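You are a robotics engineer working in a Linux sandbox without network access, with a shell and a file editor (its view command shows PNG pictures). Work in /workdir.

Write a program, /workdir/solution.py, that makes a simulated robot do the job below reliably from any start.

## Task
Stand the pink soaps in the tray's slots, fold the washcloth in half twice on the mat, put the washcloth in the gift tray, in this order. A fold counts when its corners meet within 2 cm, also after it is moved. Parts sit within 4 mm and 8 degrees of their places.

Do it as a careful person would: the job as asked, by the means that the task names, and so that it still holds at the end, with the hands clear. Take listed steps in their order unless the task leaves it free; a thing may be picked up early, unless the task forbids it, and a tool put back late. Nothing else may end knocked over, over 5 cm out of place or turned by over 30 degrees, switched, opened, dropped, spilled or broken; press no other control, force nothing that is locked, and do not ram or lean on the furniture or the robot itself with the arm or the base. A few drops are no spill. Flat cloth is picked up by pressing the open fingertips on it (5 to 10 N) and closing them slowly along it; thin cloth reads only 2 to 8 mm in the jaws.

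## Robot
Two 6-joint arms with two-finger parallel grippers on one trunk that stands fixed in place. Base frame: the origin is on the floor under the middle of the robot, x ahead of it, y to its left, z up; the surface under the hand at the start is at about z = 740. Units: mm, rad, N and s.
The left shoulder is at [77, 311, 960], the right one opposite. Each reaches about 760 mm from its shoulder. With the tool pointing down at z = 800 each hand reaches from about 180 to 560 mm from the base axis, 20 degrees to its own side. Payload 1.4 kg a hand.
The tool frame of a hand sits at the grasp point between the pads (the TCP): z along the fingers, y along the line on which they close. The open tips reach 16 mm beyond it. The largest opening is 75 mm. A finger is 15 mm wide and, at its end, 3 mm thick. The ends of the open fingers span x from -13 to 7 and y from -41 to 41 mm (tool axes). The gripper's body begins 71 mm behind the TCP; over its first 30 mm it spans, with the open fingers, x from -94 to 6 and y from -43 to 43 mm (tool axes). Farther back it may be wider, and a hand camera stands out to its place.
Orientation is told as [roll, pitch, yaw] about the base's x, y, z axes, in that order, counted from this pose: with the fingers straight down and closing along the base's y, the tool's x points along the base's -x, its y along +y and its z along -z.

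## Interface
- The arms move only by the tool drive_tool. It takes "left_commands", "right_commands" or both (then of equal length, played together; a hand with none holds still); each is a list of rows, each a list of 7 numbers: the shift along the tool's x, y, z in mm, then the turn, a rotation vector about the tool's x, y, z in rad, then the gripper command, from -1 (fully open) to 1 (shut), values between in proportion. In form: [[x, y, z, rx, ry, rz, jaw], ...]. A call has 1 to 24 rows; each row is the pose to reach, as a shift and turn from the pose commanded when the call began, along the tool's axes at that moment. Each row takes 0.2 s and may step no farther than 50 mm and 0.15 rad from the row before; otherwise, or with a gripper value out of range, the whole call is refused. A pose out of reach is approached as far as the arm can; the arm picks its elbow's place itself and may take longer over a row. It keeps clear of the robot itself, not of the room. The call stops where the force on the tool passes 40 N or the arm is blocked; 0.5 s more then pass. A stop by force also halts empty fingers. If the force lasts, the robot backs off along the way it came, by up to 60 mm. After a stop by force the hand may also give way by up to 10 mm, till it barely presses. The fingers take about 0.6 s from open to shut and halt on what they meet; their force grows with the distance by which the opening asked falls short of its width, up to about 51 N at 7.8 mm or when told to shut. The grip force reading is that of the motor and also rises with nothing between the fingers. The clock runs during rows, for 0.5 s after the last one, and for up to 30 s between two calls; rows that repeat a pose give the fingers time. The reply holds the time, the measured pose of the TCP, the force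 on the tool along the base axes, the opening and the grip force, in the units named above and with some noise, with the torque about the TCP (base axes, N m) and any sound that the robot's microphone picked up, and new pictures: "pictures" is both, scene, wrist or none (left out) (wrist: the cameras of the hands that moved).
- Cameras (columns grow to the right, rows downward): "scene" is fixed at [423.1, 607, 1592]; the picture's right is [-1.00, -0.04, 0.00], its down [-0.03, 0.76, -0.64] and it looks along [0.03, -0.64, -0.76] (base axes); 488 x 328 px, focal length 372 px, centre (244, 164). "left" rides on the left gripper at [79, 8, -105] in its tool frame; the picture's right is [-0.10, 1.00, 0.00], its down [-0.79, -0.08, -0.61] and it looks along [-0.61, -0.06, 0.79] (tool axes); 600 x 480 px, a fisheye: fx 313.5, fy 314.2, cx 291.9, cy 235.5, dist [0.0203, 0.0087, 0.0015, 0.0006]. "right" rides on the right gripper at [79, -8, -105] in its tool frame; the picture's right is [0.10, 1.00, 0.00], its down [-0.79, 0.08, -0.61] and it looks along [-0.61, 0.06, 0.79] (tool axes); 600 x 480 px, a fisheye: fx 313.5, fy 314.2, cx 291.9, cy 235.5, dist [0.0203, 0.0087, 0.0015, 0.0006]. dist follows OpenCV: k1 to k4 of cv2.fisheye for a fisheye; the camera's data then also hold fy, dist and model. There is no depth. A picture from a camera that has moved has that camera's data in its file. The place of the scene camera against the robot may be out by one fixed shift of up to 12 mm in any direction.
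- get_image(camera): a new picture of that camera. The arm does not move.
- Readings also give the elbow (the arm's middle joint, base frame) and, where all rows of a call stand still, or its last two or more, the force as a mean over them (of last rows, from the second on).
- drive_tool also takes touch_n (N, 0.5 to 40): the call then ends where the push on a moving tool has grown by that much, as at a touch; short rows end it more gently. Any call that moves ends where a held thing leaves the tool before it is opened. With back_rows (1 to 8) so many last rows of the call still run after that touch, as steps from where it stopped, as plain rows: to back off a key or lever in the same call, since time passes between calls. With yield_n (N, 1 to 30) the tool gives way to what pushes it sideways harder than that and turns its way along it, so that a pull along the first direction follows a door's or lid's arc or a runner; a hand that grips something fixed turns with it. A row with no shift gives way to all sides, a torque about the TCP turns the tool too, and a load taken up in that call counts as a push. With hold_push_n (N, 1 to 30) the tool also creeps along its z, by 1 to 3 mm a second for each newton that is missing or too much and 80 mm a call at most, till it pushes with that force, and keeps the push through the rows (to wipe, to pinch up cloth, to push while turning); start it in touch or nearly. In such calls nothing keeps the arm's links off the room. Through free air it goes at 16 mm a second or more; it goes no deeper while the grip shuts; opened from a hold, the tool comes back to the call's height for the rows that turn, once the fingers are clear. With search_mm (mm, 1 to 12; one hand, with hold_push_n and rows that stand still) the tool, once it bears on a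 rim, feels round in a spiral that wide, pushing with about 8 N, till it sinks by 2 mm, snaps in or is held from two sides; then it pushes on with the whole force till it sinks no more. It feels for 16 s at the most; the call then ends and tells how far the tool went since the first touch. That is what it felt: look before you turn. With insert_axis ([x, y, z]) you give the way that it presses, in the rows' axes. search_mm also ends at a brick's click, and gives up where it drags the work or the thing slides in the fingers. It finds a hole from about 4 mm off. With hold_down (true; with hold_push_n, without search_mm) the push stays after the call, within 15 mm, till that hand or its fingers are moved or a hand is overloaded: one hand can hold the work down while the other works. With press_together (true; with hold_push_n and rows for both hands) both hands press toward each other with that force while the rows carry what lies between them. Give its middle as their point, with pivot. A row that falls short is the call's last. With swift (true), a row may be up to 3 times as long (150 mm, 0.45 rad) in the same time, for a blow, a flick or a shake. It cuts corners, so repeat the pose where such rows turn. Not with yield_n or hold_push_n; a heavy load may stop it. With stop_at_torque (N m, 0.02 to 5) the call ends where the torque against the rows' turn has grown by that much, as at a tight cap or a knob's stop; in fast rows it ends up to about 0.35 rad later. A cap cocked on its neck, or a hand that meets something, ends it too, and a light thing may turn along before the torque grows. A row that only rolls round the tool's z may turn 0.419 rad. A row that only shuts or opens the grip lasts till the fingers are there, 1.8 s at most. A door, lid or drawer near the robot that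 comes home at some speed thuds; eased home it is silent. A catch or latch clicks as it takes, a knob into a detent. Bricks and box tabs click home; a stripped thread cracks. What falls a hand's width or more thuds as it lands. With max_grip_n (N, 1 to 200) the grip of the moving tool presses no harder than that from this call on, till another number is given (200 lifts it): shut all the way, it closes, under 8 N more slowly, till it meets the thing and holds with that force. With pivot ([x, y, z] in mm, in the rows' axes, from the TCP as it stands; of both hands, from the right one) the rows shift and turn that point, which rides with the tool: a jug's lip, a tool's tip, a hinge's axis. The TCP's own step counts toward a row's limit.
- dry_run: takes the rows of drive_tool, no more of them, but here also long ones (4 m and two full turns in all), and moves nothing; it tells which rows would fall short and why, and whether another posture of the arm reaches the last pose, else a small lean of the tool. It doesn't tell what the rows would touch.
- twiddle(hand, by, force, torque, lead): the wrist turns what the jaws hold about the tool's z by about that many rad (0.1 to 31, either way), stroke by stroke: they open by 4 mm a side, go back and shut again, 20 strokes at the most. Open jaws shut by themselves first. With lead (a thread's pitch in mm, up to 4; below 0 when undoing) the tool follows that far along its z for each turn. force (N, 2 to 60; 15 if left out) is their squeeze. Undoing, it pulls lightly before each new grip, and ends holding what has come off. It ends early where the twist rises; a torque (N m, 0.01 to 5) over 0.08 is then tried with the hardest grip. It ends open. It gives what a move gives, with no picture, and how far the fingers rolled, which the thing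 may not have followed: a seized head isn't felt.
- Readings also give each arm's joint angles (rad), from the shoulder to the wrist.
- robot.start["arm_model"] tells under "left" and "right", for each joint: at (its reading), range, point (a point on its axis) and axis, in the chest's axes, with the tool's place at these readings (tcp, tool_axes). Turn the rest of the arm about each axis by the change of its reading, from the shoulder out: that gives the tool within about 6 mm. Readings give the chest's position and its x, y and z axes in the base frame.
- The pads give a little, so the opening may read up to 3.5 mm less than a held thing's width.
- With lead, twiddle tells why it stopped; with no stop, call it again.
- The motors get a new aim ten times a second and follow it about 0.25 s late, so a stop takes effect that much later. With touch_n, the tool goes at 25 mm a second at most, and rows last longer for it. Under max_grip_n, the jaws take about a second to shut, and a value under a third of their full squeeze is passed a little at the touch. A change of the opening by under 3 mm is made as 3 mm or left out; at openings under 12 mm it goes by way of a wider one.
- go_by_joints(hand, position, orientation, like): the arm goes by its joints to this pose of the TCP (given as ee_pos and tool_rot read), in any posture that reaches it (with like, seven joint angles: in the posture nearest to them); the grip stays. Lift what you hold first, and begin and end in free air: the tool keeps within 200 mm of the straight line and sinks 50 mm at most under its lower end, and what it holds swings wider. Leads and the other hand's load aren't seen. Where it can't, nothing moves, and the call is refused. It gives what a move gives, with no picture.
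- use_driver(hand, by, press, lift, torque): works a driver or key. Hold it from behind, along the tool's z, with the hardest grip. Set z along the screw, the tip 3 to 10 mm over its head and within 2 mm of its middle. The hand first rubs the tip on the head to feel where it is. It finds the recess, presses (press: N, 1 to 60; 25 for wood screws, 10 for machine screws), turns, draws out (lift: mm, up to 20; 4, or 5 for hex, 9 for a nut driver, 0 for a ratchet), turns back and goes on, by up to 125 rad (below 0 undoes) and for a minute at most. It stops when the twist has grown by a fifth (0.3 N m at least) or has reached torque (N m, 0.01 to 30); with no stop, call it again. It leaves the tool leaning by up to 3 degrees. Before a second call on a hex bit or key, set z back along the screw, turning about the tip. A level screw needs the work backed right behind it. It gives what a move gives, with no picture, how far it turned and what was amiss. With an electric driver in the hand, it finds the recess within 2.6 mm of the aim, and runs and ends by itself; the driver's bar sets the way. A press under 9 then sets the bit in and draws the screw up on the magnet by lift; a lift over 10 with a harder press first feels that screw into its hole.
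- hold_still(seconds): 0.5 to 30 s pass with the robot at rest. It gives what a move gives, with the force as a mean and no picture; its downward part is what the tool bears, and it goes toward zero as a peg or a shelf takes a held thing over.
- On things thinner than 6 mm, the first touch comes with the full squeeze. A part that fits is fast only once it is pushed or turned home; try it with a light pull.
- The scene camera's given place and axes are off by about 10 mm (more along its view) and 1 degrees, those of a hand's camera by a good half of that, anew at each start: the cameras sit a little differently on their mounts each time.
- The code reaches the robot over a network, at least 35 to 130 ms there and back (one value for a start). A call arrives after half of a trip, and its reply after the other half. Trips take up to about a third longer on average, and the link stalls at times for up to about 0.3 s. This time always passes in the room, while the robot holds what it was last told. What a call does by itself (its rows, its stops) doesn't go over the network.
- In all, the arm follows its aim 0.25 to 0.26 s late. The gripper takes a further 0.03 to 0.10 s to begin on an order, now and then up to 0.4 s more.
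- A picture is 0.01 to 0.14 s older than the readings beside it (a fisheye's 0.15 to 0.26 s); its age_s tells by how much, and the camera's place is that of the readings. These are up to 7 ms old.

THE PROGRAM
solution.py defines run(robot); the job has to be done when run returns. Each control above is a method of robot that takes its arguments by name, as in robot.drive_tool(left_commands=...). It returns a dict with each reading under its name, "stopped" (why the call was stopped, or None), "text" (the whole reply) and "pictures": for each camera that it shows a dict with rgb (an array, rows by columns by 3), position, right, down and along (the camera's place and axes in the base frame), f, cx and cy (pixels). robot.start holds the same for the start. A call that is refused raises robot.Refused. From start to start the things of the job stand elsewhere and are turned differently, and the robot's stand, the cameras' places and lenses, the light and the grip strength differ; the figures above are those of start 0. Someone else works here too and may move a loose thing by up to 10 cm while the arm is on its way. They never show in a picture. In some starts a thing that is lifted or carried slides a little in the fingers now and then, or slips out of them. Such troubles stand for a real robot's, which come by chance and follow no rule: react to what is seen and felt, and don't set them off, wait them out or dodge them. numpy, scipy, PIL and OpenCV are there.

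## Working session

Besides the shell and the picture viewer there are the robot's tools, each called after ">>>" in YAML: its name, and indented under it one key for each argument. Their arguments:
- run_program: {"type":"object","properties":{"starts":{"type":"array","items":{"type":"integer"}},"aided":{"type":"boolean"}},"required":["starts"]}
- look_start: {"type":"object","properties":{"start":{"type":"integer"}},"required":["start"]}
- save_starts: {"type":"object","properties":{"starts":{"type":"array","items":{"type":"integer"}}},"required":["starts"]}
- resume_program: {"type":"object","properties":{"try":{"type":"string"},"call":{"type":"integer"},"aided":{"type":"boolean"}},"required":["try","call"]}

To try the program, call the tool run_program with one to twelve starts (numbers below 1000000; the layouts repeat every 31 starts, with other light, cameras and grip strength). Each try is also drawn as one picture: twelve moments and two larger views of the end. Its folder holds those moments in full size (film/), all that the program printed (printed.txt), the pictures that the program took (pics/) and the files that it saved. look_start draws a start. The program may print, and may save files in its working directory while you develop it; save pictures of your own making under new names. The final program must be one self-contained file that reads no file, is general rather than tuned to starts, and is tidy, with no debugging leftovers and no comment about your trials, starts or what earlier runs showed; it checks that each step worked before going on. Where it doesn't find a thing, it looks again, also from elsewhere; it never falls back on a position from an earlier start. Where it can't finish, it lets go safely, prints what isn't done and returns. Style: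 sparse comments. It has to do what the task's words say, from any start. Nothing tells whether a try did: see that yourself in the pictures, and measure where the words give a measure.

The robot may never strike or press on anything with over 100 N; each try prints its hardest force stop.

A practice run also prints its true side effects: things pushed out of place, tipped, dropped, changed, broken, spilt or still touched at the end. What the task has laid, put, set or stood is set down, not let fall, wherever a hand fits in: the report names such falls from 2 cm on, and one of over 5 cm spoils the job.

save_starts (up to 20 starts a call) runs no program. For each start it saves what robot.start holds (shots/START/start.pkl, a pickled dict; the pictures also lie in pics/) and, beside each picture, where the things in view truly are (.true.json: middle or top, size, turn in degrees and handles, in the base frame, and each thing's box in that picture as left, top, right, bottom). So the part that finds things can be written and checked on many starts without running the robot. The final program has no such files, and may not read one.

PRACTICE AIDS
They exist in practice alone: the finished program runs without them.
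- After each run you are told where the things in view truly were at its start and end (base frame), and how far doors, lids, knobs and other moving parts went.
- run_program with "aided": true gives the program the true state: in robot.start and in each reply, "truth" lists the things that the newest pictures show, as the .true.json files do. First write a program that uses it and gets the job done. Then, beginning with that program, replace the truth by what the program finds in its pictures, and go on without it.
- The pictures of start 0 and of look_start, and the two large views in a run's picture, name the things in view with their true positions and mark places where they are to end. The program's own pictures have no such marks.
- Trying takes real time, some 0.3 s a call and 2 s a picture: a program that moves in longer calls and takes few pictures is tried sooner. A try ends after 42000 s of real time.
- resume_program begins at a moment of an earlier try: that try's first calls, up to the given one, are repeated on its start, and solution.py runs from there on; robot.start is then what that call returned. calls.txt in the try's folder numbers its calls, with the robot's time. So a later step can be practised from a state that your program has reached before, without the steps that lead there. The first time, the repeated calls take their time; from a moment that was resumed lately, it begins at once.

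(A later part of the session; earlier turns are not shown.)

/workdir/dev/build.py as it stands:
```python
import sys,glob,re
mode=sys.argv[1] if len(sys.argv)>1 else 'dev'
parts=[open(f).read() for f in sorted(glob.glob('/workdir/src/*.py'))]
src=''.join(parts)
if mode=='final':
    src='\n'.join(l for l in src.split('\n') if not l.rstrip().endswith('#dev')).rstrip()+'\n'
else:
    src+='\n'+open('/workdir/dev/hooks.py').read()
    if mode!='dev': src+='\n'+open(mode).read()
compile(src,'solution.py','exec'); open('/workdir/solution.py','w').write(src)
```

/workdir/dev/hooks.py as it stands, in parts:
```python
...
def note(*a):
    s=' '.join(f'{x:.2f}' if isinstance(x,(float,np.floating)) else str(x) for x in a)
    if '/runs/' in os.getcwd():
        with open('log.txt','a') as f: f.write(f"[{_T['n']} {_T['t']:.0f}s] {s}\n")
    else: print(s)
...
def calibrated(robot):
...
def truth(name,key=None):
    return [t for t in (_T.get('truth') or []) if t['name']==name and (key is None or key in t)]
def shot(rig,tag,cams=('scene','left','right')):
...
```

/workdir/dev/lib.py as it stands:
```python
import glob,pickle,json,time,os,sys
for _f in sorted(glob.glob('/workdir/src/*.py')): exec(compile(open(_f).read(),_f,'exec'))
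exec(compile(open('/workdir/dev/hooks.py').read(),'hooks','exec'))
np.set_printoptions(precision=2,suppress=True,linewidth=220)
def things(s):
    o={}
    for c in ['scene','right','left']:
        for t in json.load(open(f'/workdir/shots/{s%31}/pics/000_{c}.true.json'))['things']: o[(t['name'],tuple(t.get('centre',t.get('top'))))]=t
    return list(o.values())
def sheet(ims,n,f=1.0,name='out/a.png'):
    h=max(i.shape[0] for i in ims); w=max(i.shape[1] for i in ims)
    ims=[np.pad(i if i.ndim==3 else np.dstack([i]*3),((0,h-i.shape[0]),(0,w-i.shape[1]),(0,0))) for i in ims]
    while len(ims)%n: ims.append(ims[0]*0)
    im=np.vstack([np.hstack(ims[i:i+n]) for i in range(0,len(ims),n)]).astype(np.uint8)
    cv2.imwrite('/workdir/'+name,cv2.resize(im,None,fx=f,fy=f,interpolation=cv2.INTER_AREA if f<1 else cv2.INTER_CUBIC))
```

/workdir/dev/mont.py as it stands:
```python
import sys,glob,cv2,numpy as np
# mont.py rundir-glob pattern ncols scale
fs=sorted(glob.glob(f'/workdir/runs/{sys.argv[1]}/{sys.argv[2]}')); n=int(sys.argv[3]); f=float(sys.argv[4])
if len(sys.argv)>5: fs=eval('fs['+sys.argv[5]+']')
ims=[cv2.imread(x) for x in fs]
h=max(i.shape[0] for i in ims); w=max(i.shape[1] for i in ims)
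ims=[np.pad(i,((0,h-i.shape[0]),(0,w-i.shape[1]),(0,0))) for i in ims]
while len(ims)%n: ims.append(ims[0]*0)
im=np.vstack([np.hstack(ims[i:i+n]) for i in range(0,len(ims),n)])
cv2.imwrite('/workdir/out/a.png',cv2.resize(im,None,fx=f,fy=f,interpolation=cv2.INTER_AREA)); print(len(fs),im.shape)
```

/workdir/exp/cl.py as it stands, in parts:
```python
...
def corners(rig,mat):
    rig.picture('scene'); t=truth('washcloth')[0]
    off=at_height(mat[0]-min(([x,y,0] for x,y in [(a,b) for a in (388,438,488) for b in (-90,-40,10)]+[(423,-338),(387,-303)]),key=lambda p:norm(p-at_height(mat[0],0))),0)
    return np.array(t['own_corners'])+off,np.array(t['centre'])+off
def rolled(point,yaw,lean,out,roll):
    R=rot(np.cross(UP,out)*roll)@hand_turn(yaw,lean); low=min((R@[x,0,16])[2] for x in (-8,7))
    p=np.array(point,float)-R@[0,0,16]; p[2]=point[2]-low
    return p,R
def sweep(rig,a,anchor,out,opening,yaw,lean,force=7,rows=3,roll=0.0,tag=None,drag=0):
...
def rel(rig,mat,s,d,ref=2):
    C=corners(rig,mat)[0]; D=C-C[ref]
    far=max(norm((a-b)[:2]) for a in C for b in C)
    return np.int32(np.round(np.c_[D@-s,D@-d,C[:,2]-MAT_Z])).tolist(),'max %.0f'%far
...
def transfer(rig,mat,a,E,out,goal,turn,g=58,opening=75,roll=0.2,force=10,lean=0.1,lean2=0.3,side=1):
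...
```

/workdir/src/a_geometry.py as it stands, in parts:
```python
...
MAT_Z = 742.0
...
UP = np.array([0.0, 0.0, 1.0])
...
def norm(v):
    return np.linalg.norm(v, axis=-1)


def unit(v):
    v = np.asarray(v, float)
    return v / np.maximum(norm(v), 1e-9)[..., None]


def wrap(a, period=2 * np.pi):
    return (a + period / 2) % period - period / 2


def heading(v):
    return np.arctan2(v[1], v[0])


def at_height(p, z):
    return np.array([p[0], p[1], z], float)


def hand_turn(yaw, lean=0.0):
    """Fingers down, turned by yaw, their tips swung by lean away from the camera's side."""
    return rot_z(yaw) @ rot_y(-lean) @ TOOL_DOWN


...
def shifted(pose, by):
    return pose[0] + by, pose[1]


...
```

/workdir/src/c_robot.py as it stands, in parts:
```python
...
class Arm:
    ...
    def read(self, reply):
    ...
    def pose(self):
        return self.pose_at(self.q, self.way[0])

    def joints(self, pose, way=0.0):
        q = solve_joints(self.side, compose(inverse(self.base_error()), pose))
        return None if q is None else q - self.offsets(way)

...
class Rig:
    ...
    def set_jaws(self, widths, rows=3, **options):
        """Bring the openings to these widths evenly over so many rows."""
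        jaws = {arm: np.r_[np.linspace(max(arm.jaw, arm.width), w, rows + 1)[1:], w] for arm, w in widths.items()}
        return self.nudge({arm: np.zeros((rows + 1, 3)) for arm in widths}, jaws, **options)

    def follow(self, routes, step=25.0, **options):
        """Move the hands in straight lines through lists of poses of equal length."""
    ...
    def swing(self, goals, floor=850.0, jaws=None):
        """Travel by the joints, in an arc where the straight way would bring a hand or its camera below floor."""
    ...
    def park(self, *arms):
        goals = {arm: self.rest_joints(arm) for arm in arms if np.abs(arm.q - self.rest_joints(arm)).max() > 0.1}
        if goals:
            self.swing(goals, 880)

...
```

View /workdir/out/a.png

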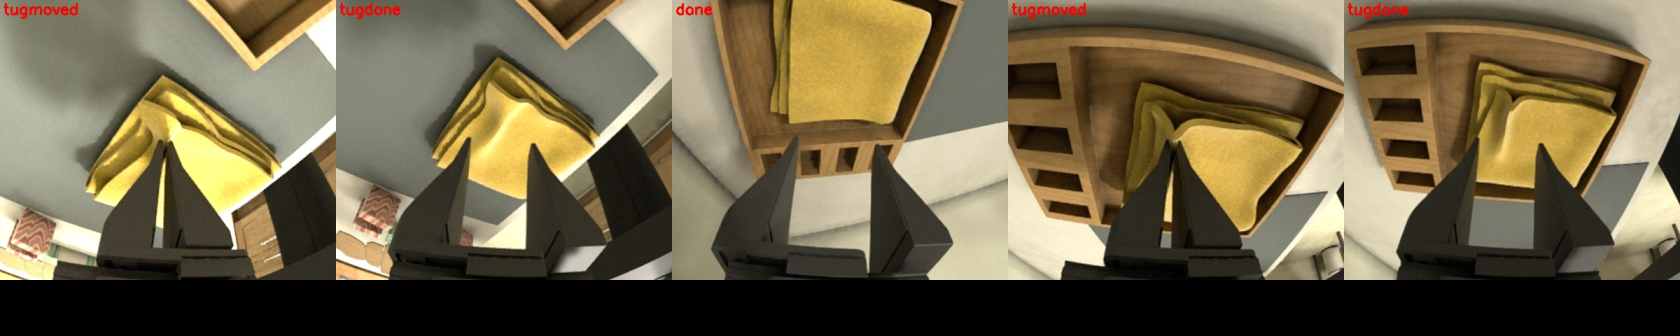

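```bash
cd /workdir
cat >> exp/cl.py <<'EOF'
def carry3(rig,mat,a,s,d,E,length,u,g=48,lean=0.3,roll=0.14,zend=26,opening=62,drag=8):
    yaw=heading(-d)
    sweep(rig,a,E-g*s,s,opening,yaw,lean,roll=roll,force=8,drag=drag); note('gripped',(E-a.pose[0]-a.pose[1]@[0,0,16])@s,(a.pose[0]+a.pose[1]@[0,0,16]-E)@d,rel(rig,mat,s,d))
    r=length/2-g-4; P=lambda u,z: rolled(E-u*s+[0,0,z],yaw,lean+0.1*u/250,s,roll)
    pts=[(length/2-4-r*np.cos(t),r*np.sin(t)) for t in np.radians([25,55,90,125,150])]+[(u,zend)]
    rig.follow({a:[P(*p) for p in pts]},20); note('carried',(E-a.pose[0]-a.pose[1]@[0,0,16])@s,(a.pose[0]+a.pose[1]@[0,0,16]-E)@d,rel(rig,mat,s,d))
    rig.set_jaws({a:40},1)
    rig.follow({a:[shifted(a.pose,[0,0,90]-20*s)]}); shot(rig,'up',(a.name,)); note('folded',rel(rig,mat,s,d))
def square(rig,mat,a,s,d,across=55,g=58,opening=75,roll=0.2,force=10,lean=0.1,lift=30):
    C,_=corners(rig,mat); lead=max((C-C[2])@-s); E=at_height(C[2]+across*d-(lead-10)*s,MAT_Z); out=-s; yaw=heading(np.cross(UP,out))
    sweep(rig,a,E-g*out,out,opening,yaw,lean,roll=roll,force=force); note('sq gripped',rel(rig,mat,s,d)); P=E-(g-8)*out
    rig.follow({a:[rolled(P+[0,0,z],yaw,lean,out,roll) for z in (lift,8)]},15)
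    rig.set_jaws({a:50},2); rig.follow({a:[shifted(a.pose,[0,0,100])]}); shot(rig,'squared',(a.name,)); note('squared',rel(rig,mat,s,d))
def into_tray(rig,mat,a,s,d):
    C,_=corners(rig,mat); off=C[2]-truth('washcloth')[0]['own_corners'][2]; lead=max((C-C[2])@-s)
    return transfer(rig,mat,a,at_height(C[2]+55*d-(lead-10)*s,MAT_Z),-s,at_height(off+[500,-289,0],745),wrap(np.radians(-12-90)-heading(-s)))
EOF
cat > exp/e16.py <<'EOF'
exec(open('/workdir/exp/cl.py').read())
def run(robot):
    rig,mat=calibrated(robot); L,R=rig.arms
    C,_=corners(rig,mat); s=unit(at_height(C[3]-C[2],0)); d=np.cross(UP,s); note(rel(rig,mat,s,d))
    rig.swing({R:R.joints((np.array([250,-260,880.]),hand_turn(0.9,0.8)))})
    carry3(rig,mat,L,s,d,at_height(C[3]+62*d,MAT_Z),norm(C[3]-C[2]),226)
    rig.park(L); square(rig,mat,R,s,d); square(rig,mat,R,s,d); into_tray(rig,mat,R,s,d)
EOF
python3 dev/build.py exp/e16.py; rm -f out/a.png
```

```text
(no output)
```

>>> resume_program:
  try: "024_start0"
  call: 96
  aided: true

```text
start 0: the program ran to its end; ended at 165 s after 66 calls; force stops 0; side effects: none; picture: runs/027_start0/film.png
truly, at the start (base frame, mm): gift tray middle [533.0, -296.0, 756.0], turned -12.0 degrees; guest soap middle [344.0, 283.0, 767.0], turned -115.0 degrees; guest soap middle [536.0, 206.0, 767.0], turned -7.0 degrees; guest soap middle [369.0, 190.0, 767.0], turned -35.0 degrees; guest soap middle [522.0, 152.0, 767.0], turned 161.0 degrees; washcloth middle [441.0, -27.0, 760.0], its own corners [[454.0, -25.0, 745.0], [529.0, -109.0, 745.0], [321.0, -20.0, 745.0], [446.0, 112.0, 746.0]], 40% lying open; mat top [488.0, -40.0, 742.0], turned -90.0 degrees; gift tray top [500.0, -289.0, 746.0], turned -12.0 degrees; brown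 mailer right front ear middle [369.0, 433.0, 741.0], turned to -0.0 degrees (shut 90.0, open 0.0); brown mailer front wall middle [368.0, 540.0, 741.0], turned to 0.0 degrees (shut 90.0, open 0.0); brown mailer right outer wall middle [447.0, 424.0, 741.0], turned to -0.0 degrees (shut 90.0, open 0.0); brown mailer right wall top middle [447.0, 393.0, 741.0], turned to -0.0 degrees (shut 90.0, open 0.0); brown mailer middle [447.0, 540.0, 741.0], turned -90.0 degrees; brown mailer right inner wall middle [447.0, 363.0, 741.0], turned to -0.0 degrees (shut 90.0, open 0.0); brown mailer left front ear middle [369.0, 647.0, 741.0], turned to -0.0 degrees (shut 90.0, open 0.0); banded soap bar middle [448.0, 270.0, 755.0], turned -4.0 degrees
truly, at the end (base frame, mm): gift tray middle [533.0, -296.0, 756.0], turned -12.0 degrees; guest soap middle [344.0, 283.0, 767.0], turned -115.0 degrees; guest soap middle [536.0, 206.0, 767.0], turned -7.0 degrees; guest soap middle [364.0, 191.0, 767.0], turned -36.0 degrees; guest soap middle [522.0, 152.0, 767.0], turned 161.0 degrees; washcloth middle [504.0, -276.0, 758.0], its own corners [[520.0, -364.0, 760.0], [534.0, -374.0, 752.0], [537.0, -364.0, 748.0], [519.0, -347.0, 769.0]], 29% lying open; mat top [488.0, -40.0, 742.0], turned -90.0 degrees; gift tray top [500.0, -289.0, 746.0], turned -12.0 degrees; brown mailer right inner wall middle [447.0, 363.0, 741.0], turned to -0.0 degrees (shut 90.0, open 0.0); banded soap bar middle [448.0, 270.0, 755.0], turned -4.0 degrees
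truly, parts that move: brown mailer right front ear turns from 90 (shut) to 0 (open) degrees: -0 at the start, -0 to -0 on the way, -0 at the end; brown mailer front wall turns from 90 (shut) to 0 (open) degrees: 0 at the start, 0 to 0 on the way, 0 at the end; brown mailer right outer wall turns from 90 (shut) to 0 (open) degrees: -0 at the start, -0 to -0 on the way, -0 at the end; brown mailer right wall top turns from 90 (shut) to 0 (open) degrees: -0 at the start, -0 to -0 on the way, -0 at the end; brown mailer right inner wall turns from 90 (shut) to 0 (open) degrees: -0 at the start, -0 to -0 on the way, -0 at the end; brown mailer left front ear turns from 90 (shut) to 0 (open) degrees: -0 at the start, -0 to -0 on the way, -0 at the end; brown mailer right back ear turns from 90 (shut) to 0 (open) degrees: 0 at the start, 0 to 0 on the way, 0 at the end; brown mailer right lid wing turns from 90 (shut) to 0 (open) degrees: 0 at the start, 0 to 0 on the way, 0 at the end
```

```bash
cd /workdir && grep -v "('l'" runs/027*/log.txt; python3 dev/mont.py '027*' 'd*.jpg' 5 0.7
```

```text
[5 0s] ([[-266, 13, 6], [11, 0, 8], [0, 0, 5], [-274, 0, 3]], 'max 285')
[12 101s] grip 7.60 36.70
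[14 102s] gripped 44.31 -12.76 ([[-266, 2, 17], [5, 1, 11], [0, 0, 5], [-266, -13, 15]], 'max 271')
[16 106s] carried 228.26 11.97 ([[-60, -7, 46], [5, 1, 11], [0, 0, 5], [-68, -27, 42]], 'max 78')
[20 109s] folded ([[11, -12, 16], [5, 1, 10], [0, 0, 5], [-7, -19, 22]], 'max 24')
[27 122s] grip 12.60 47.80
[29 122s] sq gripped ([[-14, -5, 30], [0, 1, 23], [0, 0, 16], [-21, -23, 64]], 'max 32')
[34 132s] squared ([[9, -5, 14], [7, 4, 8], [0, 0, 3], [-8, -20, 22]], 'max 29')
[41 139s] grip 12.80 47.00
[43 140s] sq gripped ([[0, -11, 20], [4, 1, 20], [0, 0, 11], [-16, -21, 59]], 'max 30')
[48 145s] squared ([[7, -8, 14], [8, 6, 7], [0, 0, 3], [-14, -11, 22]], 'max 27')
[54 152s] grip 11.80 51.30
[56 152s] gripped ([[2, -13, 18], [9, 2, 14], [0, 0, 12], [-10, -18, 57]], 'max 28')
[58 155s] 11.80 ([[3, -13, 149], [9, 2, 144], [0, 0, 142], [-10, -19, 187]], 'max 29')
[61 161s] 11.50 ([[3, -15, 33], [9, 2, 32], [0, 0, 30], [-9, -28, 70]], 'max 35')
[63 163s] open ([[2, -12, 30], [6, 1, 26], [0, 0, 20], [-19, -18, 57]], 'max 31')
[66 165s] done ([[4, -17, 18], [10, -1, 10], [0, 0, 6], [-13, -21, 27]], 'max 31')
4 (480, 2400, 3)
```

View /workdir/out/a.png

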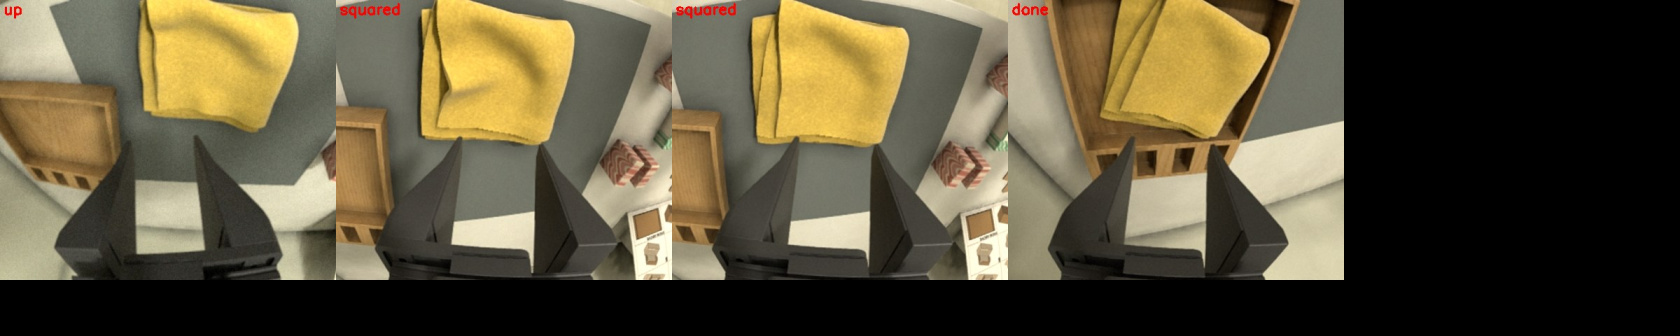

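```bash
cd /workdir
cat exp/e2.py; python3 - <<'EOF'
import pickle,glob
for f in glob.glob('/workdir/runs/006_start12/k*_id.pkl'):
    d=pickle.load(open(f,'rb')); print(f,type(d),len(d)); print(d[0] if not isinstance(d,dict) else d.keys())
EOF
cat dev/t7.py dev/t8.py | head -40
```

```text
def run(robot):
    rig=Rig(robot); rig.park(rig.left); arm=rig.right; out=[]
    for p,yaw,lean in (([480,-200,850],0.3,0.0),([640,-250,850],0.2,0.55)):
        r=rig.call('go_by_joints',hand='right',position=p,orientation=[0,-lean,yaw])
        q0=solve_joints(-1,(np.array(p,float),hand_turn(yaw,lean))); qc=q0.copy()
        def go(qs):
            nonlocal qc
            back=inverse(chain(-1,qc)[0]); rows=[]
            for q in qs:
                a,R=compose(back,chain(-1,q)[0]); rows.append([*a,*rotvec(R),-1])
            rig.call('drive_tool',right_commands=rows); qc=qs[-1]; out.append((qc-q0,arm.q-q0))
        sg=np.array([1,1,-1,1,1,1])
        for k in list(range(0,36,3))+list(range(36,-30,-3))+list(range(-30,6,3)): go([q0+sg*k*1e-3])
        rng=np.random.default_rng(0)
        for k in range(8):
            go([q0+rng.uniform(-.04,.04,6)]); go([q0]); go([q0]*4)
        for k in range(8):
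            go([q0+rng.uniform(-.04,.04,6)]); go([q0+sg*a*np.array([10,22,20,20,14,14])*1e-3*(-1)**i for i,a in enumerate([1,1,.85,.7,.55,.4,.2,0])])
    keep('id',out)
/workdir/runs/006_start12/k001_id.pkl <class 'list'> 172
(array([0., 0., 0., 0., 0., 0.]), array([-0.00300323, -0.00918283,  0.00649752, -0.00310489,  0.00221381,
        0.0078439 ]))
exec(open('/workdir/dev/lib.py').read())
bad=[]
for s in range(31):
    d=pickle.load(open(f'/workdir/shots/{s}/start.pkl','rb')); T=things(s); o=f'{s:2d}'
    mat=[t for t in T if t['name']=='mat'][0]; tr=[t for t in T if t['name']=='gift tray' and 'centre' in t][0]
    t0=time.time()
    for c in ('scene','right'):
        v=View(d['pictures'][c],given_pose(d['pictures'][c])); f=find_mat(v)
        if f is None: o+=f' {c} NO MAT'; continue
        o+=f' {c} mat {f.support:3d} {(f.pose[0]-mat["top"]).round()}'
        v.pose=compose((np.array(mat['top']),rot_z(np.radians(mat['yaw']+90))),compose(inverse(f.pose),v.pose))
        g=find_tray([v])
        o+=' NO TRAY' if g is None else f' tray {g.support}/{g.in_sight} {(g.pose[0]-tr["centre"])[:2].round()} {np.degrees(wrap(heading(g.pose[1][:,0])-np.radians(tr["yaw"]))):.1f}'
    print(o,f'{time.time()-t0:.1f}s')
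exec(open('/workdir/dev/lib.py').read())
ims=[]
for r in ['005_start15','005_start4']:
    sh=pickle.load(open(f'runs/{r}/k002_tour_right.pkl','rb'))
    for p,q,w in sh[:3]:
        ims.append(p['rgb'][:,:,::-1])
sheet(ims,3,1.0)
```

```bash
cd /workdir; ls; wc -l src/*.py exp/cl.py dev/*.py
```

```text
ck
dev
exp
out
pics
runs
shots
solution.py
src
start0
  170 src/a_geometry.py
  366 src/b_vision.py
  377 src/c_robot.py
  152 exp/cl.py
   32 dev/base0.py
   10 dev/build.py
   65 dev/fit0.py
   57 dev/hooks.py
   22 dev/kin.py
   34 dev/lay.py
   15 dev/lib.py
   10 dev/mont.py
   30 dev/st.py
   12 dev/t1.py
   28 dev/t2.py
   30 dev/t3.py
   10 dev/t4.py
   33 dev/t5.py
   19 dev/t6.py
   14 dev/t7.py
    7 dev/t8.py
    7 dev/t9.py
   30 dev/vis0.py
 1530 total
```

```bash
cd /workdir; cat src/a_geometry.py
```

```text
"""Stand the soaps in the tray, spread the washcloth, fold it twice and lay it in the tray.

Lengths are in mm and angles in rad; a pose is a pair (position, rotation matrix) in the base frame.
"""
import itertools

import cv2
import numpy as np
from scipy import ndimage

TABLE_Z = 740.0
MAT_Z = 742.0
MAT_HALF = 170.0
TRAY_HALF = np.array([130.0, 104.0])
TRAY_HEIGHT = 30.0
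TRAY_FLOOR = 5.0
SLOT_X = 94.0
SLOT_YS = (-75.0, -25.0, 25.0, 75.0)
SLOT_HALF = np.array([28.0, 13.0])
BED_X = -34.0
BED_HALF = np.array([90.0, 98.0])
SOAP_HALF = np.array([27.0, 12.0, 27.0])
FINGER_REACH = 16.0
FULL_OPENING = 75.0

UP = np.array([0.0, 0.0, 1.0])
TOOL_DOWN = np.diag([-1.0, 1.0, -1.0])


class Trouble(Exception):
    """A step could not be done."""


# ---------------------------------------------------------------- geometry

def rot(vector):
    return cv2.Rodrigues(np.asarray(vector, float))[0]


def rotvec(R):
    return cv2.Rodrigues(np.ascontiguousarray(R, float))[0].ravel()


def rot_x(a):
    c, s = np.cos(a), np.sin(a)
    return np.array([[1, 0, 0], [0, c, -s], [0, s, c]])


def rot_y(a):
    c, s = np.cos(a), np.sin(a)
    return np.array([[c, 0, s], [0, 1, 0], [-s, 0, c]])


def rot_z(a):
    c, s = np.cos(a), np.sin(a)
    return np.array([[c, -s, 0], [s, c, 0], [0, 0, 1]])


def norm(v):
    return np.linalg.norm(v, axis=-1)


def unit(v):
    v = np.asarray(v, float)
    return v / np.maximum(norm(v), 1e-9)[..., None]


def wrap(a, period=2 * np.pi):
    return (a + period / 2) % period - period / 2


def heading(v):
    return np.arctan2(v[1], v[0])


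def at_height(p, z):
    return np.array([p[0], p[1], z], float)


def hand_turn(yaw, lean=0.0):
    """Fingers down, turned by yaw, their tips swung by lean away from the camera's side."""
    return rot_z(yaw) @ rot_y(-lean) @ TOOL_DOWN


def compose(a, b):
    return a[0] + a[1] @ b[0], a[1] @ b[1]


def inverse(a):
    return -a[1].T @ a[0], a[1].T


def shifted(pose, by):
    return pose[0] + by, pose[1]


def blend(a, b, t):
    return a[0] + t * (b[0] - a[0]), rot(t * rotvec(b[1] @ a[1].T)) @ a[1]


def to_world(pose, points):
    return np.asarray(points, float) @ pose[1].T + pose[0]


def to_local(pose, points):
    return (np.asarray(points, float) - pose[0]) @ pose[1]


def twist(axis, through, about):
    return np.r_[np.cross(axis, about - through), axis]


def frame_twists(pose, about):
    """How a point and its axes move with shifts and turns along the axes of pose."""
    return [np.r_[a, 0, 0, 0] for a in pose[1].T] + [twist(a, pose[0], about) for a in pose[1].T]


# ---------------------------------------------------------------- arm kinematics

SIDE = {"left": 1, "right": -1}
JOINT_LOW = np.array([-2.583, -1.535, 0.40, -1.535, 0.035, -2.059])
JOINT_HIGH = np.array([3.019, 2.059, 3.054, 1.535, 3.106, 2.059])
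UPPER_ARM, FOREARM, WRIST_LINK = 264.0, np.array([245.0, 0.0, 60.0]), 74.0
WRIST_TO_TCP = np.array([44.0, 0.0, 166.3])
FLANGE = np.array([[0.0, 0.0, 1.0], [0.0, 1.0, 0.0], [-1.0, 0.0, 0.0]])


def arm_base(side):
    return np.array([60.0, 300.0 * side, 960.0])


def chain(side, q):
    """The tool's pose, a point on each joint's axis, and the axes."""
    R = rot_z(-side * q[0])
    axes = [-side * UP] + [R[:, 1]] * 3
    points = [arm_base(side), arm_base(side) + 20 * R[:, 0]]
    for angle, link in zip((q[1], q[2] - np.pi / 2, q[3]), (UPPER_ARM * UP, FOREARM, [WRIST_LINK, 0, 0])):
        R = R @ rot_y(angle)
        points.append(points[-1] + R @ link)
    axes.append(side * R[:, 2])
    R = R @ rot_z(side * (q[4] - np.pi / 2))
    axes.append(-side * R[:, 0])
    R = R @ rot_x(-side * q[5]) @ FLANGE
    return (points[-1] + R @ WRIST_TO_TCP, R), np.array(points + points[-1:]), np.array(axes)


def solve_joints(side, pose):
    """Elbow-up joint angles for a pose, regardless of their limits; None beyond the arm's length."""
    wrist = pose[0] - pose[1] @ WRIST_TO_TCP - arm_base(side)
    azimuth = heading(wrist)
    M = rot_z(-azimuth) @ pose[1] @ FLANGE.T
    pitch = np.arctan2(-M[2, 0], M[0, 0])
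    r = np.hypot(wrist[0], wrist[1]) - 20 - WRIST_LINK * np.cos(pitch)
    z = wrist[2] + WRIST_LINK * np.sin(pitch)
    fore = np.hypot(FOREARM[0], FOREARM[2])
    cosine = (r * r + z * z - UPPER_ARM ** 2 - fore ** 2) / (2 * UPPER_ARM * fore)
    if abs(cosine) > 1:
        return None
    bend = np.arccos(cosine)
    q2 = np.arctan2(r, z) - np.arctan2(fore * np.sin(bend), UPPER_ARM + fore * np.cos(bend))
    q3 = bend + np.arctan2(FOREARM[2], FOREARM[0])
    return np.array([-side * azimuth, q2, q3, pitch - q2 - q3 + np.pi / 2,
                     np.pi / 2 + side * np.arcsin(np.clip(M[1, 0], -1, 1)),
                     -side * np.arctan2(-M[1, 2], M[1, 1])])


def joint_margin(q):
    return -1.0 if q is None else float(min((q - JOINT_LOW).min(), (JOINT_HIGH - q).min()))
```

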